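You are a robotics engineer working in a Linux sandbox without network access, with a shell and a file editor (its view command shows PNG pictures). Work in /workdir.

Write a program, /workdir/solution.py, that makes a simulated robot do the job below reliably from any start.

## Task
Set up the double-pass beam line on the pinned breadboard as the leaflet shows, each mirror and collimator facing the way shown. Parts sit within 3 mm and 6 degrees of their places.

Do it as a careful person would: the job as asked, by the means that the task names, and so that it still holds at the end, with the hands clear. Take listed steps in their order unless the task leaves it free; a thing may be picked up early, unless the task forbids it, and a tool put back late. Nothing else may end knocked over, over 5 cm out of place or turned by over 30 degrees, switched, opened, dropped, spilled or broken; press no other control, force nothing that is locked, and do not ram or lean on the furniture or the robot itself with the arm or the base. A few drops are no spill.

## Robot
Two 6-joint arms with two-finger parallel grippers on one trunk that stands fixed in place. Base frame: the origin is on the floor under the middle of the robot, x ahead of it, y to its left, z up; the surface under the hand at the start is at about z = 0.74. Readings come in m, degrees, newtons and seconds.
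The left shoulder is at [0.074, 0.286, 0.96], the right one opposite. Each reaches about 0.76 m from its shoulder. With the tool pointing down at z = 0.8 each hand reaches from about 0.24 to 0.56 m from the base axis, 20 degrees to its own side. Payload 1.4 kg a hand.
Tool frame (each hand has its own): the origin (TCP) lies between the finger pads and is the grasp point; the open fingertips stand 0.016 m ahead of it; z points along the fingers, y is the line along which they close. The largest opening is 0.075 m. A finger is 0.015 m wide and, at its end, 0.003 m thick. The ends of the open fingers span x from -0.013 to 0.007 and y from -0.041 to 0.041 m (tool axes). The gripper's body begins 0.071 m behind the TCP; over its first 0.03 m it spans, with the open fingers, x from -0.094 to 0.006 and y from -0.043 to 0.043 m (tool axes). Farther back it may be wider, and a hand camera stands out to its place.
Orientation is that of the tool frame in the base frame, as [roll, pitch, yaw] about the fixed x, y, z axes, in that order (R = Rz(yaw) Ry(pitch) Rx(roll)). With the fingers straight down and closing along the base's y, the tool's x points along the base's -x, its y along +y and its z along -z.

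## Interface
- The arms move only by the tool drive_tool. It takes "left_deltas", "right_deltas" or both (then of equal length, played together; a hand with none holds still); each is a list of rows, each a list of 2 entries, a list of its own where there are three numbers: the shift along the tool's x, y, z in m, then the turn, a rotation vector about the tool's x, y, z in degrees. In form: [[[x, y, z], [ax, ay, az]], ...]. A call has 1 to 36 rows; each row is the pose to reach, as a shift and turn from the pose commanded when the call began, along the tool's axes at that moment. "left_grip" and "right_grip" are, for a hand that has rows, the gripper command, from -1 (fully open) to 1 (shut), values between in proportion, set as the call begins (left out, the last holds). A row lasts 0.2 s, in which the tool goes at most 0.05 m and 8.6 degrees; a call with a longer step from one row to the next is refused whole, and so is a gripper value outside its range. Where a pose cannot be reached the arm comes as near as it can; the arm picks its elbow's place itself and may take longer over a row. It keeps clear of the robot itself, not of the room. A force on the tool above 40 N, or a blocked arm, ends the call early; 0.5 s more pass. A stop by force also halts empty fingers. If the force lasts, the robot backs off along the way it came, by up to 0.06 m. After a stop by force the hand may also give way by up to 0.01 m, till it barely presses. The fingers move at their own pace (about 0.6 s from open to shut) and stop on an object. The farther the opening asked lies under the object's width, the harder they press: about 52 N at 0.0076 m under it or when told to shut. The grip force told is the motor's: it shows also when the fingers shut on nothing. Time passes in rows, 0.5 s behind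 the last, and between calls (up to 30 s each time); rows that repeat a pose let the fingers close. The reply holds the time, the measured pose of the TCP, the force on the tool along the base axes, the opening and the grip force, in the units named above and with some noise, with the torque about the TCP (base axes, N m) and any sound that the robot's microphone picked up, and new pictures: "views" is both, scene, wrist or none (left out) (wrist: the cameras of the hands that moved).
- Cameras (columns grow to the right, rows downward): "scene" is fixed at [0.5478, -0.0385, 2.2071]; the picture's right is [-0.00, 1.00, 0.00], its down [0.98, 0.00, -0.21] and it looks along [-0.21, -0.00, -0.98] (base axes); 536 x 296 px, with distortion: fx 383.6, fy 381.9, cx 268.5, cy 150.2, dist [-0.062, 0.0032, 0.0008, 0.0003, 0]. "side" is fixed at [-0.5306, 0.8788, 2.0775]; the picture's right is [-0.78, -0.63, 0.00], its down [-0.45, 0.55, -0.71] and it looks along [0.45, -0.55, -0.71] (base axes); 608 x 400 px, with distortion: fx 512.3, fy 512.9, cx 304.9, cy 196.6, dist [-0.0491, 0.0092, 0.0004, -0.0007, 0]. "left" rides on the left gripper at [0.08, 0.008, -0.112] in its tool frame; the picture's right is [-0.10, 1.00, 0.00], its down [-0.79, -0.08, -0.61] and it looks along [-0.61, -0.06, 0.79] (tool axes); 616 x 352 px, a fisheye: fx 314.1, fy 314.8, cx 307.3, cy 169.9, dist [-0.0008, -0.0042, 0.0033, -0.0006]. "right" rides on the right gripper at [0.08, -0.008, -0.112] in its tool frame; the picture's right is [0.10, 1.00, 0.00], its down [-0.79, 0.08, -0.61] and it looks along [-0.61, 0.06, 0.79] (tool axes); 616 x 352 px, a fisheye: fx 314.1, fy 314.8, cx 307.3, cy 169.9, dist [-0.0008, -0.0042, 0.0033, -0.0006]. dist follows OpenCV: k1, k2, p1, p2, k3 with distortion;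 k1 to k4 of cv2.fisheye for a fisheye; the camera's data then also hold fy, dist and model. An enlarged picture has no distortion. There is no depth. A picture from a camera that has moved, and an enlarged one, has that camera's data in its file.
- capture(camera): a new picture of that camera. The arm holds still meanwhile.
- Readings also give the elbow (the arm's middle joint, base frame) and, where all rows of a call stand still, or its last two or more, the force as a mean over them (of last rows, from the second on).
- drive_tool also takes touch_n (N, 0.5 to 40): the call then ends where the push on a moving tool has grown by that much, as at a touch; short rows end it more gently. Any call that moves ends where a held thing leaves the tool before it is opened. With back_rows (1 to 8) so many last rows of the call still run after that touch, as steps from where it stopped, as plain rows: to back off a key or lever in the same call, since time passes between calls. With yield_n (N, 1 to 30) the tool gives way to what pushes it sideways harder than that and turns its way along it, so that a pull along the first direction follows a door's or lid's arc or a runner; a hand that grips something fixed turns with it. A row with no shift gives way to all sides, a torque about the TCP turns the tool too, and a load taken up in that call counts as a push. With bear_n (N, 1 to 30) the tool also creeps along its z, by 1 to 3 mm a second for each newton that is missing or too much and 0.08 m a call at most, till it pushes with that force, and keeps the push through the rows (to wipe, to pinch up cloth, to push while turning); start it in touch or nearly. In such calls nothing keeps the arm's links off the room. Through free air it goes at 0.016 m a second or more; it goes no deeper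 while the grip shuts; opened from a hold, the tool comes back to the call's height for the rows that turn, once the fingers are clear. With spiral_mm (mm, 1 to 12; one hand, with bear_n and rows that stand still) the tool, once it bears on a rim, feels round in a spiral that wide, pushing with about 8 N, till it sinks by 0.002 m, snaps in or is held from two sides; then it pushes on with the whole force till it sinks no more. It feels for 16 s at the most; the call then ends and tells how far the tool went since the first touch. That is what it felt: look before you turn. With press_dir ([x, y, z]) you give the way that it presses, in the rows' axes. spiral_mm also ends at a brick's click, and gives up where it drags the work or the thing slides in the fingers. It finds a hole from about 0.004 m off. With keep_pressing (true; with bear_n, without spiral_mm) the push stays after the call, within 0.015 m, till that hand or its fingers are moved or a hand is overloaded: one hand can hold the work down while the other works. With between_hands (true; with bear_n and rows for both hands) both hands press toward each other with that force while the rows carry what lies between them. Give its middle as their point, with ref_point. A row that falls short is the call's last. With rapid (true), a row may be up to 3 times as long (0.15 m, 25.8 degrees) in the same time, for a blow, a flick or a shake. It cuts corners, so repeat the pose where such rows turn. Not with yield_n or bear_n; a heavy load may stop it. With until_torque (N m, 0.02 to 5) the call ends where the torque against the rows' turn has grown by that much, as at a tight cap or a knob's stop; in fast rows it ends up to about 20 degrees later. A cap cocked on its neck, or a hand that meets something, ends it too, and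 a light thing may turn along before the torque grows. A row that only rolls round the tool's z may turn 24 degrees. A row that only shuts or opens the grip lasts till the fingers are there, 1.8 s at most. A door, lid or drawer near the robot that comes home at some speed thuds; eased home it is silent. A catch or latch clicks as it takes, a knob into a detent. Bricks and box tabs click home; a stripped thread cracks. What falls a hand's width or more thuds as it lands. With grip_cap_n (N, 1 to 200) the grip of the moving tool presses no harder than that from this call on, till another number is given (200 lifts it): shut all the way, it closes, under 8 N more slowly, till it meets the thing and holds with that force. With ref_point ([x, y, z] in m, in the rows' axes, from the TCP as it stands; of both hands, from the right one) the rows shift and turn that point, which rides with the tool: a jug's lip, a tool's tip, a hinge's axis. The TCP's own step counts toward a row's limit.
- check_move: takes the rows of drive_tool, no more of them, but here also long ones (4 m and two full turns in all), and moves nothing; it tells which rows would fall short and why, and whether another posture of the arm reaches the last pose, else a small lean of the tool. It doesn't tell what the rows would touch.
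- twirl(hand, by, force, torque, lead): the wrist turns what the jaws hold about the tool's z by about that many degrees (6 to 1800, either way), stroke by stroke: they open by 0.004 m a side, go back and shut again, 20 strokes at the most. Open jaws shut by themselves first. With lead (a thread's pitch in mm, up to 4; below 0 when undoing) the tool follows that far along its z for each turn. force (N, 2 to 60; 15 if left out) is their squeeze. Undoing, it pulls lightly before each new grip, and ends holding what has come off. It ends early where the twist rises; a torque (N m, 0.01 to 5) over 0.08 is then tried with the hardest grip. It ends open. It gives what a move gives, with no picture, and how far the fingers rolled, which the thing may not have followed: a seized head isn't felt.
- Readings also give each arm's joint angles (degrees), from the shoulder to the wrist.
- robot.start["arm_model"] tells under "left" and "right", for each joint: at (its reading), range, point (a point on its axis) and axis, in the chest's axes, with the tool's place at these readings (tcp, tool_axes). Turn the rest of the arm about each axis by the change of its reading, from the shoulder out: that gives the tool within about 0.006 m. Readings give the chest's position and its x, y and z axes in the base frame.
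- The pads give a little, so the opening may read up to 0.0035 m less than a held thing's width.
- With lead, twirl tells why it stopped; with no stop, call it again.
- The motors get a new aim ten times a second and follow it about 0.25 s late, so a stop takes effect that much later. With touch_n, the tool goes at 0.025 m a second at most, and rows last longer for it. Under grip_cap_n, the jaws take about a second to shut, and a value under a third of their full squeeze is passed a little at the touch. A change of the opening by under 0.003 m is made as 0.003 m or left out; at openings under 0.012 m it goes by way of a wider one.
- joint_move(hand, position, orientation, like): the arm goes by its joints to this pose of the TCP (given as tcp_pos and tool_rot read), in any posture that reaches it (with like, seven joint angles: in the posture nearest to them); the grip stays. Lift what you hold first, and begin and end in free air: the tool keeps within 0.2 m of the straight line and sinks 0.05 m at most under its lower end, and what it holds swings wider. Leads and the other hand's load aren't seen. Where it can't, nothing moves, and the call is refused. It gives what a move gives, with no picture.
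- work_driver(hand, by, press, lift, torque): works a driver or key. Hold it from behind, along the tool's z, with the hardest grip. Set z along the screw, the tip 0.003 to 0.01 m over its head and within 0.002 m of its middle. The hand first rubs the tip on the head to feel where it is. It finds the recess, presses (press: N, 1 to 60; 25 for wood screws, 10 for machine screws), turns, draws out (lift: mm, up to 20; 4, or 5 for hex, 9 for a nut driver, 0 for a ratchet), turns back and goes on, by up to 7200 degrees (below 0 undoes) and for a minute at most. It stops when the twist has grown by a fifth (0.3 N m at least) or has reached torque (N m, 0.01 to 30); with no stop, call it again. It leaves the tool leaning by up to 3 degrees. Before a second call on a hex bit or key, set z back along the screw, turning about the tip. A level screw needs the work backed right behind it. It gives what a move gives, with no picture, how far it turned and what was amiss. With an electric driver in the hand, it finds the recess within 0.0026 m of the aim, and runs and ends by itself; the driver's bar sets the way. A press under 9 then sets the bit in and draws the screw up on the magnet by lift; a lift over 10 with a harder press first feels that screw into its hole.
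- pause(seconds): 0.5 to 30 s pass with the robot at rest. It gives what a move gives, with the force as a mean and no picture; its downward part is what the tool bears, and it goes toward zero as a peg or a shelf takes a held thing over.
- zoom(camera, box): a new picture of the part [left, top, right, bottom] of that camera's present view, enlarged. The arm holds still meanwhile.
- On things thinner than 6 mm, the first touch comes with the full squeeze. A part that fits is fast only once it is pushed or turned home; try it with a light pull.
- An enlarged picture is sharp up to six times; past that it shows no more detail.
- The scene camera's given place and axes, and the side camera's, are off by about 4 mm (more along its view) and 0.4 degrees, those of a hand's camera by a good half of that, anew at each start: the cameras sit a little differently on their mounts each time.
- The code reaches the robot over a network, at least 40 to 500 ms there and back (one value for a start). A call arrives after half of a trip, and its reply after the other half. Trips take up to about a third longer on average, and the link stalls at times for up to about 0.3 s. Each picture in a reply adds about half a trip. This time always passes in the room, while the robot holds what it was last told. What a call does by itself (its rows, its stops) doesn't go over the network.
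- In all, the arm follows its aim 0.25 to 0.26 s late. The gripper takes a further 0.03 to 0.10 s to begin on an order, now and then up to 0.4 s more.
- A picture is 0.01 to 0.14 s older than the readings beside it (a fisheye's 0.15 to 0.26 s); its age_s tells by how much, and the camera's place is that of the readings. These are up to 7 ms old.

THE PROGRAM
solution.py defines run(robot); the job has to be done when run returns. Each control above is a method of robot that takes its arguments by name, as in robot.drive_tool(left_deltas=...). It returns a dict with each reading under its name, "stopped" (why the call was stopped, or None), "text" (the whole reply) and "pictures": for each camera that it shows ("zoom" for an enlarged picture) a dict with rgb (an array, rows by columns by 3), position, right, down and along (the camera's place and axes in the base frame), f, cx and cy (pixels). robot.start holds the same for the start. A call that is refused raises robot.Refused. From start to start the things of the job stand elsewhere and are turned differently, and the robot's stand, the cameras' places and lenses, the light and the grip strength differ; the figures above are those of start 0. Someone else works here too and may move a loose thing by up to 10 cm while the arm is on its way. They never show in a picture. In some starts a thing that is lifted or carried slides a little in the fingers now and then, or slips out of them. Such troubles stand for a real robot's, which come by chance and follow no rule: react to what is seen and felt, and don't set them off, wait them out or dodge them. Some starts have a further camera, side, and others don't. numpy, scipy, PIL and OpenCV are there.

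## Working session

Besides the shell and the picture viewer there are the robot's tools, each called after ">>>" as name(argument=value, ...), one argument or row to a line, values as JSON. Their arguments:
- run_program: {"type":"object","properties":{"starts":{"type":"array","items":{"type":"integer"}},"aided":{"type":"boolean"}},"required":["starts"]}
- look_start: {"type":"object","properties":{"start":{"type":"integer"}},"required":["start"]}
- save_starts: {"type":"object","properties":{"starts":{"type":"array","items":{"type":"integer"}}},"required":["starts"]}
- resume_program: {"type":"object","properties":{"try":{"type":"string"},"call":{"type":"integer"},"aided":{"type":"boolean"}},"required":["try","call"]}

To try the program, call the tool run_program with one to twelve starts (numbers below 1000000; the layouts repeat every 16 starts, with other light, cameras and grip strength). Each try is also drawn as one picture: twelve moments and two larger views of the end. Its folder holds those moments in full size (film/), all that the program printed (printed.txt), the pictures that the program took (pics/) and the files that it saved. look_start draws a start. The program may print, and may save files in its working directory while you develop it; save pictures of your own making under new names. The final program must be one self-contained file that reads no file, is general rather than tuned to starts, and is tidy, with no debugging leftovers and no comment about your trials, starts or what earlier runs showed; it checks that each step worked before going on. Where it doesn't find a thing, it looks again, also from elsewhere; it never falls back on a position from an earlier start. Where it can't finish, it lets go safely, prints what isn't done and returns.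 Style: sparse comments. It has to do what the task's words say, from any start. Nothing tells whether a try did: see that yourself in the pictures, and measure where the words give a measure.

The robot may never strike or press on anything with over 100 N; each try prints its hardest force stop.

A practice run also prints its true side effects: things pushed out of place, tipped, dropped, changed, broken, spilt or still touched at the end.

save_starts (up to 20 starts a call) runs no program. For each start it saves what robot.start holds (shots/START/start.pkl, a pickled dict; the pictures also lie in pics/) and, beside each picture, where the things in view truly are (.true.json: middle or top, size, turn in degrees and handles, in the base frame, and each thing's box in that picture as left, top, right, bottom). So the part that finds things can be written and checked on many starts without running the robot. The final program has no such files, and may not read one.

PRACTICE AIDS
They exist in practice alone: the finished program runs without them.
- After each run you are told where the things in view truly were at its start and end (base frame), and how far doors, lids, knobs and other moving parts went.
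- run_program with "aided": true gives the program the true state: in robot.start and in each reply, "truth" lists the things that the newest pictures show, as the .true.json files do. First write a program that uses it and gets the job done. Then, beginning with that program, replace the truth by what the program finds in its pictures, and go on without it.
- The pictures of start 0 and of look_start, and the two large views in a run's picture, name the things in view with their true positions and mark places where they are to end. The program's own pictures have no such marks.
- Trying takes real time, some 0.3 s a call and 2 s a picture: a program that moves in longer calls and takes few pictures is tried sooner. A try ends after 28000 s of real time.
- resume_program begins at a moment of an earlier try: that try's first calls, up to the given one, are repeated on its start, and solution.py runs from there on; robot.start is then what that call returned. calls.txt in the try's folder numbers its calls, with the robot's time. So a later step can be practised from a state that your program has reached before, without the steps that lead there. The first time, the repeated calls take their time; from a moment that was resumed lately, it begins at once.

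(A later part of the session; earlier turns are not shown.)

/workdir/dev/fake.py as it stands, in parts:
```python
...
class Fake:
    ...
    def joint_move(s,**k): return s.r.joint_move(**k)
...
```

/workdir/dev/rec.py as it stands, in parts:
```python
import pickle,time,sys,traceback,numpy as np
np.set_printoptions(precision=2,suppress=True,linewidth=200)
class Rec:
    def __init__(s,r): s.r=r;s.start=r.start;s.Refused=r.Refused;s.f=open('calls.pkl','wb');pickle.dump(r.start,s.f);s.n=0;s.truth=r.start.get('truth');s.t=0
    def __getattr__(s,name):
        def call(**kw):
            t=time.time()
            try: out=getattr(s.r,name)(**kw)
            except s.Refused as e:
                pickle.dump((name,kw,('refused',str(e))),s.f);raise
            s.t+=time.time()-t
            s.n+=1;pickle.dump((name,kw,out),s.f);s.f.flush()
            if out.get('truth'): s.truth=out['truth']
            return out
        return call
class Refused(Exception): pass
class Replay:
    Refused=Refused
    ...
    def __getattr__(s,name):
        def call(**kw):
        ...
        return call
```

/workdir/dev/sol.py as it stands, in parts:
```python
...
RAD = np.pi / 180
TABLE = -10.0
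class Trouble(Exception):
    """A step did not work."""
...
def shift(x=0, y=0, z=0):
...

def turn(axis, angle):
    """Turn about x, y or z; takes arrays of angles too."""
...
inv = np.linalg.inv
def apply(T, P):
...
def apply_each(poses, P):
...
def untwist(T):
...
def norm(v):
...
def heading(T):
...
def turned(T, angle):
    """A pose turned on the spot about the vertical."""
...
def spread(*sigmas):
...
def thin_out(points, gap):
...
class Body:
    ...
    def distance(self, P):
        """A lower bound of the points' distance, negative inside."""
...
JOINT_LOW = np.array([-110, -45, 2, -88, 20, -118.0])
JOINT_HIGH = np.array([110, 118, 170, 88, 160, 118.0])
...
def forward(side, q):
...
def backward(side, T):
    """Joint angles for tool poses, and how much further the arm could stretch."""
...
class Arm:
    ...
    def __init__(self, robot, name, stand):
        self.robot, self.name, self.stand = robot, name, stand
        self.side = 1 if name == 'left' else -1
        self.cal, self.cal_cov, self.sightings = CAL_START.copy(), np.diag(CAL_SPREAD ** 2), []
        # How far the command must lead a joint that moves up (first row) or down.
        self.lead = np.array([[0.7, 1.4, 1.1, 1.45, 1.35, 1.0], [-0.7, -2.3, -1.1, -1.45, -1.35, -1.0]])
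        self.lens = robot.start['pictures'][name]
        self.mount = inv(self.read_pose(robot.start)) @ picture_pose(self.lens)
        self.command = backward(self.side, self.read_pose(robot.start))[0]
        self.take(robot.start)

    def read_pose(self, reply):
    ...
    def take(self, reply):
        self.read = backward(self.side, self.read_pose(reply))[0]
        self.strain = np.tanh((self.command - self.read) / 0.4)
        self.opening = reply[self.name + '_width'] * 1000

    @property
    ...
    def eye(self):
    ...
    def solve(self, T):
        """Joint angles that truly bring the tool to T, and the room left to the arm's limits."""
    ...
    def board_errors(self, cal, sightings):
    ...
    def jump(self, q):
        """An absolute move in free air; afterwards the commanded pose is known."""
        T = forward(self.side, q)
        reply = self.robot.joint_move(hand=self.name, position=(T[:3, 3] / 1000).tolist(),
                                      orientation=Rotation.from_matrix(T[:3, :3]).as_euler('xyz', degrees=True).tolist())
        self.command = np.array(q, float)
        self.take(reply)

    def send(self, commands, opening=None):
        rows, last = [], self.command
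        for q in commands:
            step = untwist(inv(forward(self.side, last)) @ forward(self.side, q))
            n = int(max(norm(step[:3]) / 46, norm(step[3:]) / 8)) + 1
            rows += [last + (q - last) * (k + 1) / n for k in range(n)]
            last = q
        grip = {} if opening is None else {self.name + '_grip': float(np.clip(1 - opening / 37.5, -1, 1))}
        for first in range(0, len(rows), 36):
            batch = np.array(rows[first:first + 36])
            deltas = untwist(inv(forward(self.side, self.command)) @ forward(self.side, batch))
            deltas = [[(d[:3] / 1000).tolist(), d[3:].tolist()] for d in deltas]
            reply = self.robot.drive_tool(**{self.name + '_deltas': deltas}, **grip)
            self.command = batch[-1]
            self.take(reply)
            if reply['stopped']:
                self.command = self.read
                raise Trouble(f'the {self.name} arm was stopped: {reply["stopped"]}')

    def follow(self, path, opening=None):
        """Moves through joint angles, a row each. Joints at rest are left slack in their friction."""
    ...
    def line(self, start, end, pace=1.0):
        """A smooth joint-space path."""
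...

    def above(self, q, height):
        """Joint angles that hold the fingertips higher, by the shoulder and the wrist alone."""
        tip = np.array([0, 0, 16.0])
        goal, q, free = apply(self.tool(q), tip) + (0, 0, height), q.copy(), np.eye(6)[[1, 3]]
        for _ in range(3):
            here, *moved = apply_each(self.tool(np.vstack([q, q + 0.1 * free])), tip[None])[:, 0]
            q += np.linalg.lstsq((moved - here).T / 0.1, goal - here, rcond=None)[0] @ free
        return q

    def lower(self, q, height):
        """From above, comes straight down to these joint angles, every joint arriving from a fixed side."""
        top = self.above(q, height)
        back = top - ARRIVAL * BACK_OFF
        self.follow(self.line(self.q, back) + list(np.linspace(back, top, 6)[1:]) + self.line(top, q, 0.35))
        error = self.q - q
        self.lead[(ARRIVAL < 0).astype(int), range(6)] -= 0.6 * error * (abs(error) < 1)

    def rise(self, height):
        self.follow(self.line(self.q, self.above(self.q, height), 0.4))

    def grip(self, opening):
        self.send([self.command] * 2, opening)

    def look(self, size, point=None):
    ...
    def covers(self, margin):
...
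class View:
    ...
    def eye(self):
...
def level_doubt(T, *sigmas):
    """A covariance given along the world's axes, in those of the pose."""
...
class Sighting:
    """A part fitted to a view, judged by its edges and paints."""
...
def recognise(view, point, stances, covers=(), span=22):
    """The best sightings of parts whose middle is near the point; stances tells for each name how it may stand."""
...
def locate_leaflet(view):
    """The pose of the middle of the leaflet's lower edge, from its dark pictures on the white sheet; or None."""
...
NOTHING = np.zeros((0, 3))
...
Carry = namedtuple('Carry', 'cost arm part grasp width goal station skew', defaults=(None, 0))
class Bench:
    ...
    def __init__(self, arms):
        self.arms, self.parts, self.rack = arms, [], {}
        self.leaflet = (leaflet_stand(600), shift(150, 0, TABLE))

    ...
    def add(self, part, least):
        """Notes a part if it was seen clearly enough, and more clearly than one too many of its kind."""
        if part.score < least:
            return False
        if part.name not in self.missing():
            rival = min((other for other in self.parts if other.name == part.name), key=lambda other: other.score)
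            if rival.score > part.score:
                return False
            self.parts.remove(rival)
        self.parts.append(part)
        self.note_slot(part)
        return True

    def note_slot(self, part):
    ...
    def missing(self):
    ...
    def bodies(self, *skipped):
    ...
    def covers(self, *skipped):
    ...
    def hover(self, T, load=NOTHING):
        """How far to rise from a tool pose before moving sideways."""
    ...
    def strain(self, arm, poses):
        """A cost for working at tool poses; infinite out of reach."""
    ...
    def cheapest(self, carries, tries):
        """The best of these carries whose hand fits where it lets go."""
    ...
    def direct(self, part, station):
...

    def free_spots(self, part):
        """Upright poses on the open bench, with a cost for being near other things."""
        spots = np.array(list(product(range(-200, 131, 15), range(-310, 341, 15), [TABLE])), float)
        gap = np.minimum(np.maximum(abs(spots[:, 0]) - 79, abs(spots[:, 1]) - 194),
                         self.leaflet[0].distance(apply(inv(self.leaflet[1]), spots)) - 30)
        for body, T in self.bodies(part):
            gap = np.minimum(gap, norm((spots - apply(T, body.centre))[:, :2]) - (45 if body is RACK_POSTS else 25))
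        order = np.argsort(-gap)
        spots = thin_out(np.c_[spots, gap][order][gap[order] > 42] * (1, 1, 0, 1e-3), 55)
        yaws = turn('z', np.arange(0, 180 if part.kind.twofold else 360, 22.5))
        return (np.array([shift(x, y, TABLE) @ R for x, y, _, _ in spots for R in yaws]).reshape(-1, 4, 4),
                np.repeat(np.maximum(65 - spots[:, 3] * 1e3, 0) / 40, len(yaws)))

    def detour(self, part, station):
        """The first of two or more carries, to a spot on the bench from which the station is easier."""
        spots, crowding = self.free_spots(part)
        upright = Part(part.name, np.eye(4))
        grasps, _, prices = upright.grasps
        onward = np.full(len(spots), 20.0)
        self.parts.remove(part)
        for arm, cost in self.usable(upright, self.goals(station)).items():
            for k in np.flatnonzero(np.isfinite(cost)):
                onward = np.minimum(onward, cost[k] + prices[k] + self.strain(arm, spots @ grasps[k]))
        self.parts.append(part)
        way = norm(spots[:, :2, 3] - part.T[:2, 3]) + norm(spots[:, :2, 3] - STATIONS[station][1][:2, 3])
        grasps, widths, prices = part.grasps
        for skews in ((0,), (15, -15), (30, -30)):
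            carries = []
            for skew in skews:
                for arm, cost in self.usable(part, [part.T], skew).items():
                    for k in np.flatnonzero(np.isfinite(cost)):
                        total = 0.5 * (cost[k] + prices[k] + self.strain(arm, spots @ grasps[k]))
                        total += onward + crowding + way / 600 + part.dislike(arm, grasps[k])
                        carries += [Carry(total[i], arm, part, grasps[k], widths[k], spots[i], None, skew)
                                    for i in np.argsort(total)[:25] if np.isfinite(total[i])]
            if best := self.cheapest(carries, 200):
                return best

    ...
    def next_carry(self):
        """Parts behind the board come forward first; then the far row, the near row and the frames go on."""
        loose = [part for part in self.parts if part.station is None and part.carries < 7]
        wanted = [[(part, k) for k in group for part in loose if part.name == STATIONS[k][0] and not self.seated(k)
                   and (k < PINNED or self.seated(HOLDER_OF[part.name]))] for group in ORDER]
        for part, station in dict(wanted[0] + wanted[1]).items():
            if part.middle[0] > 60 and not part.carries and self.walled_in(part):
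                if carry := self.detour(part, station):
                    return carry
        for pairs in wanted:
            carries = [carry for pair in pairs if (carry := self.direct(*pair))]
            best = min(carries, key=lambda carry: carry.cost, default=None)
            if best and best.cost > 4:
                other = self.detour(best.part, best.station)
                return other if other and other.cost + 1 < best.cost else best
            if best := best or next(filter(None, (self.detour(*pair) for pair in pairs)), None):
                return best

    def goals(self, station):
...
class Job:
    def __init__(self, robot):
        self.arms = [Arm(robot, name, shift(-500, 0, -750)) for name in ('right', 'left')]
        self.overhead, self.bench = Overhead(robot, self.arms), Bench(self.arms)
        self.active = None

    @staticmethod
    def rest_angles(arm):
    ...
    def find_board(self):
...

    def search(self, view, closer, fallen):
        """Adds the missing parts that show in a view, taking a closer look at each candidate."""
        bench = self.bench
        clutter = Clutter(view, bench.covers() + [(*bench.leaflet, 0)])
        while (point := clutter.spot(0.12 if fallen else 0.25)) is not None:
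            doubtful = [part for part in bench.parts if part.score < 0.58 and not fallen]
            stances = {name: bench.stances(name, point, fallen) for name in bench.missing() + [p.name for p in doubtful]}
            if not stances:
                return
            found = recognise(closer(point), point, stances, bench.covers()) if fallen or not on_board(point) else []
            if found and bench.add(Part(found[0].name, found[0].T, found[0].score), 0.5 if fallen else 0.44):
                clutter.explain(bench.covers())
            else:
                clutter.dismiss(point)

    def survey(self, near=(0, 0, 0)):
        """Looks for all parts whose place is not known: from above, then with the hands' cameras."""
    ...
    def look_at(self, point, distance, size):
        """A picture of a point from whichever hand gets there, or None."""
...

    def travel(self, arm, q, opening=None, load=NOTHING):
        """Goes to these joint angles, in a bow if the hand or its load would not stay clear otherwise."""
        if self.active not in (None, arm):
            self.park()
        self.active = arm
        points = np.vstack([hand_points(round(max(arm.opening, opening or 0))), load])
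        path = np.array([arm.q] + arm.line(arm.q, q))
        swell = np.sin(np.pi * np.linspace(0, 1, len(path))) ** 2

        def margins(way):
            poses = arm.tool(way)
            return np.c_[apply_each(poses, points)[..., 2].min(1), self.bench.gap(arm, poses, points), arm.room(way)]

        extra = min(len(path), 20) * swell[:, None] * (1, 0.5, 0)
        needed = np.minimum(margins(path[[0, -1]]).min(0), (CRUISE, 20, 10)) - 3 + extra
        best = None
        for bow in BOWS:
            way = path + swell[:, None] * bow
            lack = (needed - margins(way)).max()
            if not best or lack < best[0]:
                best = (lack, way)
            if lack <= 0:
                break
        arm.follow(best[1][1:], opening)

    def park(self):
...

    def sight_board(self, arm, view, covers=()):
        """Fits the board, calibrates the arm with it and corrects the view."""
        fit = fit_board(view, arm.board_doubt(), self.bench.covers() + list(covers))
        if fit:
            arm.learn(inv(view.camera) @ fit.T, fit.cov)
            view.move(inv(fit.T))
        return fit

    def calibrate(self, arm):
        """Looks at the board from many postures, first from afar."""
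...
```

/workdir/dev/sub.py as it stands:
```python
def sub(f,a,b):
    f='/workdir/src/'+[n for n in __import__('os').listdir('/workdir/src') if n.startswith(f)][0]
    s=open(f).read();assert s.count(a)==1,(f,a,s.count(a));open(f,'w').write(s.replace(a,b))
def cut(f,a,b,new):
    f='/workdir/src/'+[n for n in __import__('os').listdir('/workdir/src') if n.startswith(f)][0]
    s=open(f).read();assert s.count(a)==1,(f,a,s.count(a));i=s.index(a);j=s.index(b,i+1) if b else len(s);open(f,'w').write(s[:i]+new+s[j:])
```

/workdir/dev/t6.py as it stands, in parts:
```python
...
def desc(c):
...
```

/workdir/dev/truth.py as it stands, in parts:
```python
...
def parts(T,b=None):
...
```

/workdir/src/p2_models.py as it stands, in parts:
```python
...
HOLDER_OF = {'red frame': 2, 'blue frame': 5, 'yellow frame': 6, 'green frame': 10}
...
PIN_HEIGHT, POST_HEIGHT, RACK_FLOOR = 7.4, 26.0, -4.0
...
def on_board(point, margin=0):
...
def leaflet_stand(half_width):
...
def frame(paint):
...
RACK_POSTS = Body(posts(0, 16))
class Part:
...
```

```bash
cd /workdir/dev; df -h /workdir | tail -1; du -sh ../runs; cat > e3.py <<'E'
from sub import *
# arm
sub('p3',"        self.opening = reply[self.name + '_width'] * 1000\n","        self.opening, self.angles = reply[self.name + '_width'] * 1000, reply[self.name + '_joint angles']\n")
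cut('p3',"        T = forward(self.side, q)\n        reply = self.robot.joint_move","        self.command = np.array(q, float)","""        T = forward(self.side, q)
        reply = self.robot.joint_move(hand=self.name, position=(T[:3, 3] / 1000).tolist(), like=list(self.angles),
                                      orientation=Rotation.from_matrix(T[:3, :3]).as_euler('xyz', degrees=True).tolist())
        self.stopped = False
""")
sub('p3',"        for q in commands:\n            step","        for q in np.clip(commands, JOINT_LOW + 0.3, JOINT_HIGH - 0.3):\n            step")
sub('p3',"                self.command = self.read\n","                self.command, self.stopped = self.read, True\n")
sub('p3',"        self.command = backward(self.side, self.read_pose(robot.start))[0]\n","        self.command, self.stopped = backward(self.side, self.read_pose(robot.start))[0], False\n")
cut('p3',"    def above(self","    def lower(self",'''    def above(self, q, height, point=(0, 0, 16.0)):
        """Joint angles that hold a point of the tool higher, by the shoulder and the wrist alone."""
        goal, q, free = apply(self.tool(q), point) + (0, 0, height), q.copy(), np.eye(6)[[1, 3]]
        for _ in range(3):
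            here, *moved = apply_each(self.tool(np.vstack([q, q + 0.1 * free])), np.array([point]))[:, 0]
            q += np.linalg.lstsq((moved - here).T / 0.1, goal - here, rcond=None)[0] @ free
        return q

    def swung(self, q, height, point):
        """The same by the shoulder alone, on an arc."""
        step = np.array([0, 0.5, 0, 0, 0, 0])
        return q + step * height / (apply(self.tool(q + step), point)[2] - apply(self.tool(q), point)[2])

''')
sub('p3',"""        self.follow(self.line(self.q, self.above(self.q, height), 0.4))
""","""        self.follow(self.line(self.q, self.above(self.q, height), 0.4))

    def holds(self, width):
        return max(width - 4.5, 1.5) < self.opening < width + 2
""")
# plan
sub('p5',"self.arms, self.parts, self.rack = arms, [], {}","self.arms, self.parts, self.rack, self.mistakes = arms, [], {}, []")
sub('p5',"""        if part.score < least:
            return False
""","""        if part.score < least or any(part.name == other.name and norm(part.middle - other.middle) < 12
                                     and part.score < other.score + 0.1 for other in self.mistakes):
            return False
""")
sub('p5',"key=lambda other: other.score)\n            if rival.score > part.score:","key=lambda other: other.score)\n            if rival.score > part.score or rival.station is not None:")
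cut('p5',"    def free_spots(self","    def detour(self",'''    def free_spots(self, part):
        """Upright poses on the open bench or, for a frame, in empty slots, with a cost for each."""
        spots = np.array(list(product(range(-200, 131, 15), range(-310, 341, 15), [TABLE])), float)
        gap = np.minimum(np.maximum(abs(spots[:, 0]) - 79, abs(spots[:, 1]) - 194),
                         self.leaflet[0].distance(apply(inv(self.leaflet[1]), spots)) - 30)
        for body, T in self.bodies(part):
            gap = np.minimum(gap, norm((spots - apply(T, body.centre))[:, :2]) - (45 if body is RACK_POSTS else 25))
        order = np.argsort(-gap)
        spots = thin_out(np.c_[spots, gap][order][gap[order] > 42] * (1, 1, 0, 1e-3), 55)
        found = [(shift(x, y, TABLE) @ R, max(65 - gap * 1e3, 0) / 40) for x, y, _, gap in spots
                 for R in turn('z', np.arange(0, 180 if part.kind.twofold else 360, 22.5))]
        if part.name in HOLDER_OF:
            frames = [other.T[:3, 3] for other in self.parts if other.name in HOLDER_OF]
            found = [(T, cost + 5) for T, cost in found] + [
                (T @ turn('z', yaw), 0) for _, T in self.slots() for yaw in (0, 180)
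                if norm(np.array(frames) - T[:3, 3]).min() > 15]
        return np.reshape([T for T, _ in found], (-1, 4, 4)), np.array([cost for _, cost in found])

    def slots(self):
        """What can take a frame, and where the frame then stands."""
        return [(part, part.T @ shift(z=8)) for part in self.parts if part.name == 'holder' and part.station is not None]

''')
sub('p5',"""            carries = [carry for pair in pairs if (carry := self.direct(*pair))]
            best = min(carries, key=lambda carry: carry.cost, default=None)
""","""            carries = [self.direct(*pair) for pair in pairs]
            best = min(filter(None, carries), key=lambda carry: carry.cost, default=None)
            if pairs is wanted[-1] and None in carries:
                best = self.detour(*pairs[carries.index(None)]) or best
""")
sub('p5',"if best and best.cost > 4:","if best and best.cost > 4 and best.station is not None:")
# job
sub('p6',"self.active = None\n\n    @staticmethod","self.active, self.carries = None, 0\n\n    @staticmethod")
sub('p6',"    def search(self",'''    def find_leaflet(self):
        for look in (lambda: self.look_at((200, 0, 60), 440, 350), lambda: self.overhead.look((220, 0, 60), 560)):
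            if (view := look()) and (T := locate_leaflet(view)) is not None:
                self.bench.leaflet = (leaflet_stand(215), T)
                return
            self.park()

    def search(self''')
open('/workdir/src/p7_work.py','w').write('''
    def overlook(self, arm, q, point):
        """Joint angles above these from which a point shows well."""
        for nod in range(0, 40, 3):
            look = q + (0, 0, 0, nod, 0, 0)
            look = arm.above(look, self.bench.hover(arm.tool(look)))
            seen = apply(inv(arm.tool(look) @ arm.eye), point)
            if -seen[1] < 0.3 * seen[2] or arm.room(look) < 8:
                break
        return look

    def sight(self, view, part, slack):
        """The best sighting of a part near its known pose, whichever way it faces."""
        starts = [part.T] if part.kind.twofold else [part.T, part.T @ turn('z', 180)]
        doubt = level_doubt(part.T, slack, slack, 3, 2, 2, 2 * slack)
        return max((Sighting(view, part.name, T, doubt, slack, self.bench.covers(part)) for T in starts),
                   key=lambda sighting: sighting.score)

    def locate(self, arm, part):
        """Looks at a loose part and notes its pose; it is struck off if it is not there."""
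        bench, view = self.bench, arm.look(280, part.middle)
        best = self.sight(view, part, 4)
        if best.score < 0.6:
            names = {other.name for other in bench.parts if other.station is None} | set(bench.missing())
            stances = {name: bench.stances(name, part.middle, name == part.name) for name in sorted(names)}
            found = recognise(view, part.middle, stances, bench.covers(part))
            best = max([best] + found[:1], key=lambda sighting: sighting.score)
        if best.score < 0.45 or best.name != part.name:
            bench.parts.remove(part)
            bench.mistakes.append(part)
            bench.add(Part(best.name, best.T, best.score), 0.55)
            raise Trouble(f'the {part.name} is not where it was seen')
        change = untwist(inv(part.T) @ best.T)
        part.T, part.score = best.T, max(best.score, part.score)
        bench.note_slot(part)
        return norm(change[:3]) < 10 and norm(change[3:]) < 12

    def pick(self, carry):
        """Takes the part up; False if it stands so differently that the carry has to be planned anew."""
        arm, part, bench = carry.arm, carry.part, self.bench

        def target():
            return turned(part.T, carry.skew) @ carry.grasp

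        spare = bench.spare(arm, part, part.T, carry.grasp, carry.width, carry.skew)
        self.travel(arm, self.overlook(arm, arm.solve(target())[0], part.middle), carry.width + spare)
        if not self.locate(arm, part):
            return False
        for attempt in range(4):
            q, room = arm.solve(target())
            if room < 1:
                return False
            arm.lower(q, bench.hover(target()))
            near = self.locate(arm, part)
            error = untwist(inv(target()) @ arm.tool())
            if near and norm(error[:3]) < 1.5 + 0.5 * attempt and norm(error[3:]) < 3 + attempt:
                break
            arm.rise(bench.hover(arm.tool()))
            if not near:
                return False
        else:
            raise Trouble(f'the fingers did not get round the {part.name}')
        arm.grip(0)
        if not arm.holds(carry.width):
            arm.grip(carry.width + spare)
            raise Trouble(f'the {part.name} was not gripped squarely')
        hold = inv(arm.tool()) @ turned(part.T, carry.skew)
        arm.load = Load(part, shift(y=inv(carry.grasp)[1, 3] - hold[1, 3]) @ hold, carry.width)
        arm.rise(bench.hover(arm.tool(), arm.load.points))
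        return True

    def sight_load(self, arm, view):
        """Sees how the part sits in the fingers."""
        load, tool = arm.load, view.camera @ inv(arm.eye)
        if not arm.holds(load.width):
            raise Trouble(f'the {load.part.name} has slipped')
        doubt, best = level_doubt(load.hold, 5, 1.5, 5, 1.5, 8, 1.5), None
        for x, z, angle in sorted(product((0, -6, 6), (0, -5, 5, 10), (0, -12, 12, -25, 25)), key=norm):
            start = tool @ shift(x, 0, z) @ turn('y', angle) @ load.hold
            sighting = Sighting(view, load.part.name, start, doubt, 3)
            if not best or sighting.score > best.score + 0.02:
                best = sighting
            if best.score > 0.65:
                break
        if best.score < 0.4:
            raise Trouble(f'the {load.part.name} is not seen in the fingers')
        load.hold, load.part.T = inv(tool) @ best.T, best.T

    def sight_goal(self, arm, goal):
        """Looks at the load and the board; tells by what the arm's pose has to be corrected."""
        part = arm.load.part
        view = arm.look(280, apply(arm.tool() @ arm.load.hold, (0, 0, 10)))
        self.sight_load(arm, view)
        if not self.sight_board(arm, view):
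            return None
        correction = view.camera @ inv(arm.tool() @ arm.eye)
        part.T = correction @ arm.tool() @ arm.load.hold
        for holder, slot in self.bench.slots():
            if norm(slot[:3, 3] - goal[:3, 3]) < 5:
                doubt = level_doubt(holder.T, 0.6, 0.6, 0.1, 0.1, 0.1, 1)
                sighting = Sighting(view, holder.name, holder.T, doubt, 1.5, self.bench.covers(holder))
                if sighting.score > 0.45:
                    correction = holder.T @ inv(sighting.T) @ correction
        return correction

    def check_fit(self, arm, goal):
        load = arm.load
        if arm.solve(goal @ inv(load.hold))[1] < 2 or not self.bench.spare(arm, load.part, goal, inv(load.hold), load.width):
            raise Trouble(f'the {load.part.name} has shifted too much in the fingers')

    def seat(self, arm, goal):
        """Lines the load up just over the pins or the slot, and lets it down until it is home."""
        load, bench = arm.load, self.bench
        entry = POST_HEIGHT if load.part.name in HOLDER_OF else PIN_HEIGHT
        ends = np.array([(0, s * (13 if load.part.name in HOLDER_OF else 21.5), 0) for s in (1, -1)])
        correction = np.eye(4)
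        for attempt in range(9):
            q = arm.solve(inv(correction) @ shift(z=entry) @ goal @ inv(load.hold))[0]
            q = arm.swung(q, 5, load.foot)
            arm.lower(q, bench.hover(arm.tool(q), load.points))
            if (seen := self.sight_goal(arm, goal)) is not None:
                correction = seen
                now = correction @ arm.tool() @ load.hold
                over = arm.swung(arm.q, goal[2, 3] + entry - now[2, 3], load.foot)
                coming = correction @ arm.tool(over) @ load.hold
                miss = norm((apply(coming, ends) - apply(goal, ends))[:, :2]).max()
                if miss < 0.7 + 0.1 * attempt and coming[2, 2] > np.cos(2.5 * RAD) and self.press(arm, goal, over, entry):
                    return
            arm.rise(bench.hover(arm.tool(), load.points))
            self.check_fit(arm, goal)
        raise Trouble(f'the {load.part.name} did not go home')

    def press(self, arm, goal, over, entry):
        inside = arm.swung(over, -2, arm.load.foot)
        arm.follow(list(np.linspace(arm.q, inside, 9)[1:]) + arm.line(inside, arm.above(inside, -entry - 1, arm.load.foot), 0.25))
        self.sight_goal(arm, goal)
        return is_home(arm.load.part.T, goal)

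    def put(self, arm, goal):
        """Carries the load over and sets it down."""
        load, bench = arm.load, self.bench
        T = goal @ inv(load.hold)
        self.travel(arm, arm.above(arm.solve(T)[0], bench.hover(T, load.points)))
        self.sight_load(arm, arm.look(280, apply(arm.tool() @ load.hold, (0, 0, 10))))
        self.check_fit(arm, goal)
        if on_board(goal[:3, 3]):
            self.seat(arm, goal)
        else:
            T = shift(z=-3) @ goal @ inv(load.hold)
            arm.lower(arm.solve(T)[0], bench.hover(T, load.points))
        arm.grip(load.width + min(max(bench.spare(arm, load.part, goal, inv(load.hold), load.width), 8), 12))
        load.part.T, arm.load = goal, None
        arm.rise(bench.hover(arm.tool()))

    def confirm(self, arm, part, station):
        """Looks whether a part that was let go sits at its station."""
        if arm.room(q := self.overlook(arm, arm.above(arm.q, -30), part.middle)) > 3:
            self.travel(arm, q)
        view = arm.look(280, part.middle)
        self.sight_board(arm, view)
        self.judge(part, station, self.sight(view, part, 2))

    def judge(self, part, station, sighting):
        home = [goal for goal in self.bench.goals(station) if is_home(sighting.T, goal)]
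        if sighting.score < 0.4:
            self.bench.parts.remove(part)
        part.T, part.station = (home[0], station) if home else (sighting.T, None)
        part.score = 1.0 if home else sighting.score

    def put_aside(self, arm):
        load = arm.load
        spots, costs = self.bench.free_spots(load.part)
        grasp = inv(load.hold)
        costs = costs + self.bench.strain(arm, spots @ grasp) + norm(spots[:, :3, 3] - arm.tool()[:3, 3]) / 600
        carry = self.bench.cheapest([Carry(cost, arm, load.part, grasp, load.width, spot)
                                     for cost, spot in zip(costs, spots) if np.isfinite(cost)], 200)
        self.put(arm, carry.goal)

    def recover(self, arm):
        """Gets the hand up and empty."""
        arm.rise(self.bench.hover(arm.tool(), arm.load.points if arm.load else NOTHING))
        if arm.stopped:
            arm.jump(arm.q)
        if arm.load and arm.holds(arm.load.width):
            self.put_aside(arm)
        elif arm.load:
            self.bench.parts.remove(arm.load.part)
            arm.load = None

    def perform(self, carry):
        arm, part = carry.arm, carry.part
        part.carries += 1
        try:
            if self.pick(carry):
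                self.put(arm, carry.goal)
                if carry.station is not None:
                    self.confirm(arm, part, carry.station)
        except Trouble as trouble:
            print(trouble)
            part.failures.append((arm, carry.grasp))
            self.recover(arm)
        if part not in self.bench.parts:
            self.survey(part.middle)

    def work(self):
        self.find_board()
        for arm in self.arms:
            self.calibrate(arm)
        self.find_leaflet()
        self.survey()
        while self.carries < 60 and (carry := self.bench.next_carry()):
            self.carries += 1
            self.perform(carry)
        self.park()


def run(robot):
    Job(robot).work()
''')
sub('p6',"def travel(self, arm, q, opening=None, load=NOTHING):","def travel(self, arm, q, opening=None):")
sub('p6',"opening or 0))), load])","opening or 0))), arm.load.points if arm.load else NOTHING])")
sub('p6',"def sight_board(self, arm, view, covers=()):","def sight_board(self, arm, view):")
sub('p6',"self.bench.covers() + list(covers))","self.bench.covers())")
sub('p3',"self.robot, self.name, self.stand = robot, name, stand","self.robot, self.name, self.stand, self.load = robot, name, stand, None")
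open('/workdir/src/p2_models.py','a').write('''class Load:
    """A part in the fingers; hold is its pose in the tool's frame."""

    def __init__(self, part, hold, width):
        self.part, self.hold, self.width = part, hold, width

    @property
    def points(self):
        return apply(self.hold, self.part.kind.body.corners)

    @property
    def foot(self):
        return self.hold[:3, 3]


def is_home(T, goal):
    off = untwist(inv(goal) @ T)
    return norm(off[:2]) < 2.2 and abs(off[2]) < 2.5 and norm(off[3:]) < 4.5


''')
E
python3 e3.py; python3 ../build.py; tail -c 900 ../src/p2_models.py | head -20
cat > drive.py <<'E'
"""development wrapper: logs the job's steps, draws its sightings"""
from rec import *
import sol,os
from sol import *
from viz import *
def hook(cls,name,after):
    f=getattr(cls,name)
    def g(*a,**k):
        try: out=f(*a,**k)
        except Trouble as e: say(f'!! {name}: {e}');raise
        after(out,*a,**k);return out
    setattr(cls,name,g)
S={}
def say(*a): print(f"[{S['r'].n} {time.time()-S['t']:.0f}s]",*a,file=S['log'],flush=True)
def setup(r,logname='log.txt'):
    S.update(r=r,t=time.time(),log=open(logname,'w'))
    from t6 import desc
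    hook(Bench,'next_carry',lambda c,b: say('\n== CARRY',desc(c) if c else None))
    hook(Job,'survey',lambda o,j,*a: say('survey missing',j.bench.missing(),[(p.name[:6],*p.T[:2,3].round().astype(int).tolist(),round(heading(p.T)),round(float(p.score),2)) for p in j.bench.parts if p.station is None]))
    hook(Job,'find_leaflet',lambda o,j: say('leaflet',untwist(j.bench.leaflet[1])))
    hook(Job,'calibrate',lambda o,j,a: say('cal',a.name,a.cal[:6],a.cal[18:24],np.abs(a.board_errors(a.cal,a.sightings)).mean(0)))
    f=Job.sight
    def sight(j,view,part,slack):
        o=f(j,view,part,slack);say(f' sight {part.name} {o.score:.2f}',untwist(inv(part.T)@o.T),'z',o.T[2,3].round(1));return o
    Job.sight=sight
    hook(Arm,'lower',lambda o,a,q,h: say(' lower err',a.q-q,'mm',(a.tool()@inv(a.tool(q))@np.r_[a.tool(q)[:3,3],1])[:3]-a.tool(q)[:3,3]))
    hook(Arm,'grip',lambda o,a,w: say(f' grip {w:.0f} -> {a.opening:.1f}'))
    g=Job.sight_load
    def sl(j,arm,view):
        h=arm.load.hold;g(j,arm,view);s=Sighting(view,arm.load.part.name,arm.load.part.T,spread(1,1,1,1,1,1),1);say(f' load {s.score:.2f} moved',untwist(arm.load.hold@inv(h)))
    Job.sight_load=sl
    hook(Job,'sight_board',lambda o,j,a,v: len(a.sightings)>12 and say(' board',(f'{o.score:.2f} n{o.count}',untwist(o.T).round(2).tolist(),np.sqrt(o.cov.diagonal()).round(2).tolist()) if o else None))
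    hook(Job,'sight_goal',lambda o,j,a,goal: say(' off goal',untwist(inv(goal)@a.load.part.T),'corr',None if o is None else apply(o,goal[:3,3])-goal[:3,3]))
    hook(Job,'press',lambda o,*a: say(' PRESS',o))
    hook(Job,'judge',lambda o,j,p,k,s: say(' JUDGE',p.name,k,p.station,round(float(s.score),2)))
    for n in('pick','put','seat','locate','recover'): hook(Job,n,lambda *a:None)
def run(robot):
    r=Rec(robot);setup(r)
    try: sol.run(r)
    except Exception: say(traceback.format_exc());print('CRASH',traceback.format_exc()[-300:])
    say('end; robot time',round(r.t))
E
cat > ../solution.py <<'E'
import sys; sys.path.insert(0,'/workdir/dev')
import os; os.chdir(os.getcwd())
from drive import run
E
sed -i "s#^LEAF=.*#LEAF={**pickle.load(open('/workdir/dev/leaf0.pkl','rb')),**pickle.load(open('/workdir/dev/leaf1.pkl','rb')),0:shift(185,-20,TABLE),10:shift(185,-20,TABLE)}#" t6.py; export OMP_NUM_THREADS=1 OPENBLAS_NUM_THREADS=1; python3 t6.py 8 11 | cut -c1-500
```

```text
/dev/vda        252G  3.1G   79G   4% /
1.7G	../runs
       return apply(self.T, self.kind.body.centre)

    def dislike(self, arm, grasp):
        """A cost for grasps like those that have failed."""
        return sum(1 + 1.5 * (other is arm) for other, tried in self.failures if tried[:3, 2] @ grasp[:3, 2] > 0.97)

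    @property
    def grasps(self):
        return self.kind.grasps(int(np.argmax([rest[2, :3] @ self.T[2, :3] for rest in self.kind.rests])))


class Load:
    """A part in the fingers; hold is its pose in the tool's frame."""

    def __init__(self, part, hold, width):
        self.part, self.hold, self.width = part, hold, width

    @property
    def points(self):
        return apply(self.hold, self.part.kind.body.corners)
8 [558.  40.] 20 carries 20 s output c>None r c3.0 tilt55/55 w30 room16/30; input co>None l c1.3 tilt10/10 w14 room67/33; end mirr>None l c4.1 tilt10/10 w28 room53/89; red fram>13 r c4.4 tilt60/60 w6 room69/7 LEFT []
11 [508.  90.] 19 carries 25 s end mirr>None l c2.7 tilt10/10 w28 room90/61; red fram>None r c1.4 tilt25/25 w6 room99/33 LEFT []
```

>>> run_program(
  starts=[12],
)

```text
start 12: the program ran to its end; ended at 1525 s after 517 calls; force stops 0; side effects: none; picture: runs/015_start12/film.png
truly, at the start (base frame, m): input collimator middle [0.598, 0.168, 0.763], turned -19.0 degrees; isolator middle [0.295, 0.003, 0.762], turned 146.0 degrees; splitter block middle [0.447, 0.282, 0.762], turned -89.0 degrees; modulator middle [0.289, -0.209, 0.766], turned 11.0 degrees; iris mount middle [0.227, 0.143, 0.767], turned 154.0 degrees; end mirror middle [0.324, 0.104, 0.763], turned -94.0 degrees; folding mirror middle [0.245, -0.282, 0.763], turned 105.0 degrees; shutter block middle [0.353, 0.325, 0.763], turned 78.0 degrees; output collimator middle [0.561, -0.315, 0.763], turned 119.0 degrees; slotted holder middle [0.388, 0.187, 0.757], turned -175.0 degrees; slotted holder middle [0.274, 0.262, 0.757], turned -55.0 degrees; slotted holder middle [0.458, 0.2, 0.757], turned -26.0 degrees; slotted holder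 middle [0.326, -0.297, 0.757], turned -11.0 degrees; half-wave plate middle [0.489, -0.374, 0.77], turned -90.0 degrees; framed lens middle [0.489, -0.326, 0.77], turned -90.0 degrees; quarter-wave plate middle [0.417, -0.326, 0.77], turned -90.0 degrees
truly, at the end (base frame, m): input collimator middle [0.598, 0.168, 0.763], turned -19.0 degrees; isolator middle [0.501, 0.066, 0.774], turned -90.0 degrees; splitter block middle [0.501, -0.018, 0.774], turned 90.0 degrees; modulator middle [0.501, -0.06, 0.778], turned -90.0 degrees; iris mount middle [0.501, -0.186, 0.779], turned 90.0 degrees; end mirror middle [0.301, -0.206, 0.763], turned 0.0 degrees; folding mirror middle [0.245, -0.282, 0.763], turned 105.0 degrees; shutter block middle [0.353, 0.325, 0.763], turned 78.0 degrees; output collimator middle [0.561, -0.315, 0.763], turned 119.0 degrees; slotted holder middle [0.501, 0.024, 0.769], turned -90.0 degrees; slotted holder middle [0.274, 0.262, 0.757], turned -55.0 degrees; slotted holder middle [0.458, 0.2, 0.757], turned -26.0 degrees; slotted holder middle [0.501, -0.102, 0.769], turned -90.0 degrees; half-wave plate middle [0.489, -0.374, 0.77], turned -90.0 degrees; framed lens middle [0.489, -0.326, 0.77], turned -90.0 degrees; quarter-wave plate middle [0.417, -0.326, 0.77], turned -90.0 degrees
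the end mirror did not go home
the end mirror did not go home
the splitter did not go home
the splitter did not go home
the fingers did not get round the holder
the fingers did not get round the end mirror
the end mirror is not where it was seen
CRASH me)(**kw)
             ~~~~~~~~~~~~~~~~~^^^^^^
    return self._answer()
           ~~~~~~~~~~~~^^
Refused: row 12 steps farther than a row can; nothing moved
```

```bash
cd /workdir/runs/015_start12; wc log.txt; grep -v '^$' log.txt | sed 's/  */ /g' | cut -c1-190 | head -130
```

```text
  512  5833 34316 log.txt
[30 67s] cal right [-0.05 0.08 -0.39 2.96 -0.27 -3.12] [ 0.12 0.07 -0.13 -0.32 -0.12 -0.14] [0.24 0.32 0.14 0.03 0.05 0.03]
[56 136s] cal left [-0.29 0. -0.1 3.56 -0.09 -0.53] [-0.16 2.58 -3.64 -0.18 -0.07 -0.04] [0.46 0.64 0.27 0.03 0.08 0.07]
[59 146s] leaflet [160. -90. -10. 0. 0. 1.]
[105 194s] survey missing [] [('isolat', -161, 64, 145, 0.7), ('yellow', -40, -264, -89, 0.73), ('modula', -168, -147, 10, 0.69), ('iris', -228, 203, 154, 0.61), ('output', 102, -250, 119, 0
[105 204s] 
== CARRY isolator>1 l c0.4 tilt10/10 w28 room72/50
[108 216s] sight isolator 0.69 [-0.11 4.18 -2.13 1.95 1.32 1.17] z -12.5
[109 220s] lower err [-0. -0.17 0.83 -0.64 0.6 0.14] mm [-0.08 3.13 -1.76]
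[110 221s] sight isolator 0.73 [-0.13 0.27 -0.6 1.54 -0.71 -0.35] z -13.1
[112 226s] lower err [-0.11 0.12 0.29 0.05 0.27 -0.17] mm [-0.23 2.87 -1.74]
[113 227s] sight isolator 0.75 [-0.14 -0.54 0.55 0.43 -0.14 -0.04] z -12.5
[115 232s] lower err [ 0.22 -0.06 0.2 -0.05 0.07 0.04] mm [-1.58 0.1 -0.37]
[116 233s] sight isolator 0.75 [ 0.6 1.11 -0.56 -0.07 -0.16 -0.23] z -13.0
[117 234s] grip 0 -> 27.4
[120 247s] load 0.69 moved [-3.05 0.04 4.51 0.13 8.94 -0.02]
[121 252s] lower err [-0.07 0.22 0.57 0.65 -0.24 0.01] mm [-5.65 3.26 -4.7 ]
[122 253s] load 0.77 moved [ 3.38 -0.27 -1.41 -0.47 -4.89 -0.1 ]
[122 253s] board ('0.96 n221', [0.17, 1.23, -0.43, 0.14, 0.09, 0.04], [0.16, 0.1, 0.18, 0.09, 0.1, 0.09])
[122 253s] off goal [-1.53 -4.67 9.08 4.18 0.47 0.21] corr [-0.17 -0.86 0.07]
[124 261s] lower err [ 0.1 -0.16 0.68 -0.44 0.14 0.1 ] mm [-1.49 0.27 -1.62]
[125 262s] load 0.79 moved [ 0.23 -0.3 -0.26 -0.56 -0.32 -0.35]
[125 262s] board ('0.93 n227', [0.19, -0.06, -0.51, 0.09, -0.04, -0.07], [0.16, 0.1, 0.2, 0.1, 0.11, 0.08])
[125 262s] off goal [-0.45 0.14 11.4 0.76 0.3 0.6 ] corr [-0.23 0.11 0.2 ]
[127 271s] lower err [-0.08 -0.16 -0.21 -0.02 -0.14 0.06] mm [ 1.55 -0.6 2.24]
[128 271s] load 0.80 moved [0.07 0.02 0.14 0.1 0.04 0.22]
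[128 272s] board ('0.93 n252', [0.78, 0.93, -0.6, 0.06, 0.0, 0.1], [0.14, 0.08, 0.19, 0.09, 0.11, 0.08])
[128 272s] off goal [ 3.05 3.19 14.81 0.8 -0.66 -0.29] corr [-0.49 -0.84 0.38]
[130 280s] lower err [ 0.18 0.07 -0.16 0.44 0.13 0.1 ] mm [-1.55 -0.52 0.04]
[131 281s] load 0.78 moved [ 0.33 0.07 -0.19 -0.04 -0.47 -0.25]
[131 281s] board ('0.92 n231', [-0.91, -0.85, -0.48, 0.05, 0.01, -0.15], [0.16, 0.1, 0.22, 0.1, 0.12, 0.09])
[131 281s] off goal [-0.53 1.05 12.73 0.77 -0.06 0.44] corr [0.42 0.69 0.3 ]
[133 289s] lower err [-0.09 0.01 -0.05 -0.06 -0.1 -0.08] mm [0.64 0.18 0.16]
[134 290s] load 0.80 moved [-0.15 -0.04 0.21 0.06 0.24 0.28]
[134 290s] board ('0.93 n244', [-0.03, 0.05, -0.4, 0.03, 0.01, -0.04], [0.14, 0.09, 0.2, 0.09, 0.11, 0.08])
[134 290s] off goal [ 1.77 1.96 12.45 0.34 -0.38 -0.39] corr [-0.06 -0.01 0.29]
[136 296s] load 0.78 moved [-0.19 -0.01 0.17 0.02 0.07 0.18]
[136 296s] board ('0.94 n217', [-0.23, -0.19, -0.2, 0.01, 0.03, -0.06], [0.16, 0.1, 0.19, 0.1, 0.1, 0.08])
[136 296s] off goal [ 0.13 1.43 1.23 -0.19 0.25 -0.48] corr [0.06 0.22 0.11]
[136 296s] PRESS True
[137 297s] grip 40 -> 39.3
[140 302s] board ('0.93 n285', [0.0, 0.28, -0.49, 0.07, -0.02, -0.04], [0.13, 0.09, 0.23, 0.1, 0.12, 0.07])
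[140 302s] sight isolator 0.76 [ 0.48 -0.14 -1.59 -2.08 -0.25 -0.23] z -1.6
[140 302s] JUDGE isolator 1 1 0.76
[140 307s] 
== CARRY holder>5 r c0.4 tilt10/10 w14 room28/46
[143 319s] sight holder 0.29 [ 1.29 -0.35 1.75 -0.37 -1.41 0.58] z -8.5
[143 325s] 
== CARRY holder>5 r c0.4 tilt10/10 w14 room48/46
[146 337s] sight holder 0.62 [ 1.25 0.49 -3.25 0.27 -0.14 -0.4 ] z -15.0
[147 341s] lower err [ 0.25 0.14 0.87 -0.4 0.3 0.4 ] mm [-5.58 -0.31 -2.86]
[148 342s] sight holder 0.72 [0.4 0.06 2.1 1.9 0.05 0.43] z -12.9
[150 347s] lower err [ 0.1 -0.06 0.48 0.17 0.01 -0.08] mm [-4.08 0.06 -1.08]
[151 348s] sight holder 0.75 [-0.09 0.61 -0.06 -0.02 -0.04 0.17] z -12.9
[153 354s] lower err [ 0.1 -0.02 0.18 -0.61 -0. 0. ] mm [ 1.23 0.55 -0.41]
[154 355s] sight holder 0.74 [-0.27 -0.1 -0.35 0.04 0.32 0.02] z -13.3
[155 356s] grip 0 -> 13.1
[158 368s] load 0.68 moved [-0.45 0.61 1.35 1.11 0.7 0.93]
[159 373s] lower err [ 0.08 -0.28 -0.01 -0.1 0.05 0.17] mm [0.9 1.07 2.31]
[160 374s] load 0.74 moved [ 0.65 -0.05 -1.78 -0.1 -0.65 -0.26]
[160 374s] board ('0.98 n227', [0.46, 0.77, -0.29, 0.04, -0.1, 0.03], [0.06, 0.07, 0.13, 0.08, 0.1, 0.06])
[160 374s] off goal [-1.21 1.99 16.44 1.5 0.41 0.14] corr [-0.41 -0.59 0.19]
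[162 383s] lower err [-0.23 -0.27 -0.25 0.09 -0.15 -0.06] mm [ 2.14 -0.81 3.28]
[163 384s] load 0.71 moved [ 0.04 -0.09 -0.01 -0.05 0.01 -0.04]
[163 384s] board ('0.98 n227', [0.41, -0.41, -0.14, 0.01, -0.03, -0.06], [0.06, 0.07, 0.13, 0.08, 0.11, 0.06])
[163 384s] off goal [-1.22 4.29 15.54 0.96 0.61 -0. ] corr [-0.32 0.35 0.1 ]
[165 393s] lower err [ 0.06 -0.36 0.47 -0.18 0.09 0.19] mm [-0.8 0.12 0.94]
[166 394s] load 0.74 moved [-0.02 0.04 0.02 -0.05 -0.04 -0.03]
[166 394s] board ('0.98 n222', [0.16, 0.05, -0.48, -0.04, -0.04, -0.02], [0.06, 0.08, 0.13, 0.09, 0.1, 0.06])
[166 394s] off goal [-0.66 1.44 13.65 0.71 0.32 -0.12] corr [-0.13 -0.03 0.32]
[168 403s] lower err [ 0.09 0.21 -0.23 0.08 0.09 -0.11] mm [ 0.05 0.47 -0.78]
[169 405s] load 0.73 moved [ 0.02 -0.05 0.03 -0.01 0.08 -0.01]
[169 405s] board ('0.98 n220', [0.26, 0.15, -0.2, -0.0, -0.06, 0.01], [0.06, 0.08, 0.13, 0.08, 0.1, 0.06])
[169 405s] off goal [-1.06 1.81 11.49 0.46 0.1 0.17] corr [-0.24 -0.14 0.12]
[171 411s] load 0.77 moved [ 0.03 0.01 -0.01 -0.11 -0.44 -0.08]
[171 411s] board ('0.99 n206', [-0.2, 1.02, -0.05, 0.02, -0.03, 0.07], [0.07, 0.09, 0.13, 0.09, 0.1, 0.07])
[171 411s] off goal [-0.34 0.77 -0.2 0.25 -0.16 0.22] corr [ 0.12 -0.91 0.03]
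[171 411s] PRESS True
[172 413s] grip 26 -> 26.2
[175 417s] board ('0.97 n348', [0.33, -0.2, -0.19, 0.04, -0.02, -0.07], [0.06, 0.06, 0.13, 0.07, 0.1, 0.04])
[175 417s] sight holder 0.75 [-0.45 1.32 -2.14 -0.17 0.08 0.45] z -2.1
[175 417s] JUDGE holder 5 5 0.75
[175 421s] 
== CARRY holder>2 l c0.4 tilt15/15 w14 room74/51
[179 433s] sight holder 0.76 [-0.37 -1.74 -4.3 -0.18 -0.36 0.08] z -14.8
[180 436s] lower err [ 0.02 -0.13 -0.41 -0.5 0.08 -0.09] mm [ 5.3 -1.6 2.12]
[181 437s] sight holder 0.71 [ 1.39 0.75 1.41 -1.68 -0.05 0.04] z -13.4
[183 442s] lower err [-0.04 0. -0.06 0.11 0.1 0.14] mm [-0.02 0.54 0.14]
[184 443s] sight holder 0.76 [ 0.86 -0.04 -0.23 0.17 -0.06 -0.48] z -13.6
[185 445s] grip 0 -> 13.1
[188 456s] load 0.74 moved [ 0.98 0.08 -1.2 0.18 -1.61 -0.1 ]
[189 461s] lower err [ 0.12 -0.5 0.31 -0.29 -0.01 0.18] mm [ 0.16 -1.57 2.82]
[190 462s] load 0.73 moved [-0.51 -0.03 1.6 -0.09 4.05 -0.1 ]
[190 462s] board ('0.91 n237', [-0.1, -0.88, -0.33, 0.01, -0.03, -0.01], [0.12, 0.06, 0.18, 0.06, 0.1, 0.05])
[190 462s] off goal [-2.02 -0.58 13.39 3.21 0.63 0.15] corr [0.05 0.73 0.21]
[192 471s] lower err [ 0.02 0.07 -0.16 0.22 -0.23 -0.26] mm [-0.68 -0.37 0.03]
[193 472s] load 0.75 moved [ 1.26 0.19 -1.57 0.25 -1.68 -0.14]
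[193 473s] board ('0.95 n215', [-0.32, -0.58, -0.06, -0.03, 0.04, -0.06], [0.12, 0.07, 0.18, 0.06, 0.1, 0.05])
[193 473s] off goal [-1.73 -0.24 13.94 -1.99 0.59 -0.23] corr [0.2 0.55 0.12]
[195 481s] lower err [ 0.07 -0.48 0.06 -0.42 -0.04 0.08] mm [ 1.81 -2.17 3.83]
[196 482s] load 0.72 moved [-1.19 -0.17 1.71 -0.42 1.72 0.01]
[196 482s] board ('0.90 n233', [-0.53, -0.64, -0.2, 0.0, 0.01, -0.1], [0.12, 0.06, 0.18, 0.06, 0.1, 0.06])
[196 482s] off goal [-3.37 -4.58 14.86 0.6 0.48 0.14] corr [0.31 0.62 0.15]
[198 491s] lower err [-0.1 0.05 -0. -0.04 0.01 -0. ] mm [ 0.54 0.71 -0.39]
[199 492s] load 0.73 moved [ 0.52 0.06 -0.24 0.25 -1.15 -0.03]
[199 492s] board ('0.96 n209', [-0.36, -0.55, -0.35, -0.0, 0.04, -0.04], [0.13, 0.07, 0.18, 0.06, 0.1, 0.05])
[199 492s] off goal [-0.57 -2.21 12.69 -1.66 0.55 -0.01] corr [0.28 0.53 0.35]
[201 498s] load 0.73 moved [-1.41 -0.17 1.52 -0.47 2.19 -0.09]
[201 498s] board ('0.96 n199', [-0.08, -0.42, -0.47, -0.03, 0.0, -0.08], [0.13, 0.07, 0.17, 0.06, 0.1, 0.05])
[201 498s] off goal [ 0.21 -1.66 -0.21 1.05 -0.21 0.21] corr [-0.06 0.46 0.37]
[201 498s] PRESS True
[202 500s] grip 26 -> 26.2
[205 504s] board ('0.97 n249', [0.12, -0.07, 0.14, 0.02, -0.02, 0.05], [0.13, 0.08, 0.21, 0.07, 0.11, 0.06])
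[205 504s] sight holder 0.82 [ 0.02 -1.52 -1.86 0.18 0.11 0.04] z -1.9
[205 504s] JUDGE holder 2 2 0.82
[205 506s] 
== CARRY iris>7 r c0.4 tilt10/10 w7 room59/72
[209 518s] sight iris 0.66 [ 1.74 -0.35 -4.11 0. 1.07 -0.51] z -14.3
[210 521s] lower err [-0.11 -0.19 0.03 0.11 0.06 -0.04] mm [ 1.01 -0.41 1.34]
[211 522s] sight iris 0.65 [-0.73 0.29 1.06 0.28 0.05 -1.52] z -13.2
[212 524s] grip 0 -> 7.1
[215 533s] load 0.64 moved [ 1.71 0.21 -1.99 0.46 -2.2 -1.21]
[216 538s] lower err [ 0.28 0.32 -0.15 0.03 0.07 -0.01] mm [-0.54 1.83 -1.72]
[217 539s] load 0.70 moved [ 0.01 0.03 0.03 -0.02 0.04 -0.03]
[217 539s] board ('0.94 n202', [-0.68, 0.54, -0.24, -0.03, 0.04, 0.14], [0.18, 0.07, 0.34, 0.12, 0.12, 0.07])
[217 539s] off goal [ 1.7 -1.87 10.79 -0.49 -0.09 0.17] corr [ 0.28 -0.48 0.14]
[219 546s] lower err [-0.14 0.06 0.01 -0.03 -0.04 -0.04] mm [ 0.14 -0.99 -0.51]
[220 547s] load 0.68 moved [ 0.6 -0.09 -1.03 0.07 -0.53 0.06]
[220 547s] board ('0.93 n188', [-0.51, 0.46, -0.22, -0.03, 0.03, 0.1], [0.18, 0.08, 0.35, 0.13, 0.12, 0.07])
[220 547s] off goal [-0.65 -1.95 12.95 -1.12 -0.13 -0.17] corr [ 0.24 -0.49 0.15]
[222 555s] lower err [-0.05 0.02 0.16 0.04 -0.04 0.15] mm [-1.05 -0.44 -0.8 ]
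```

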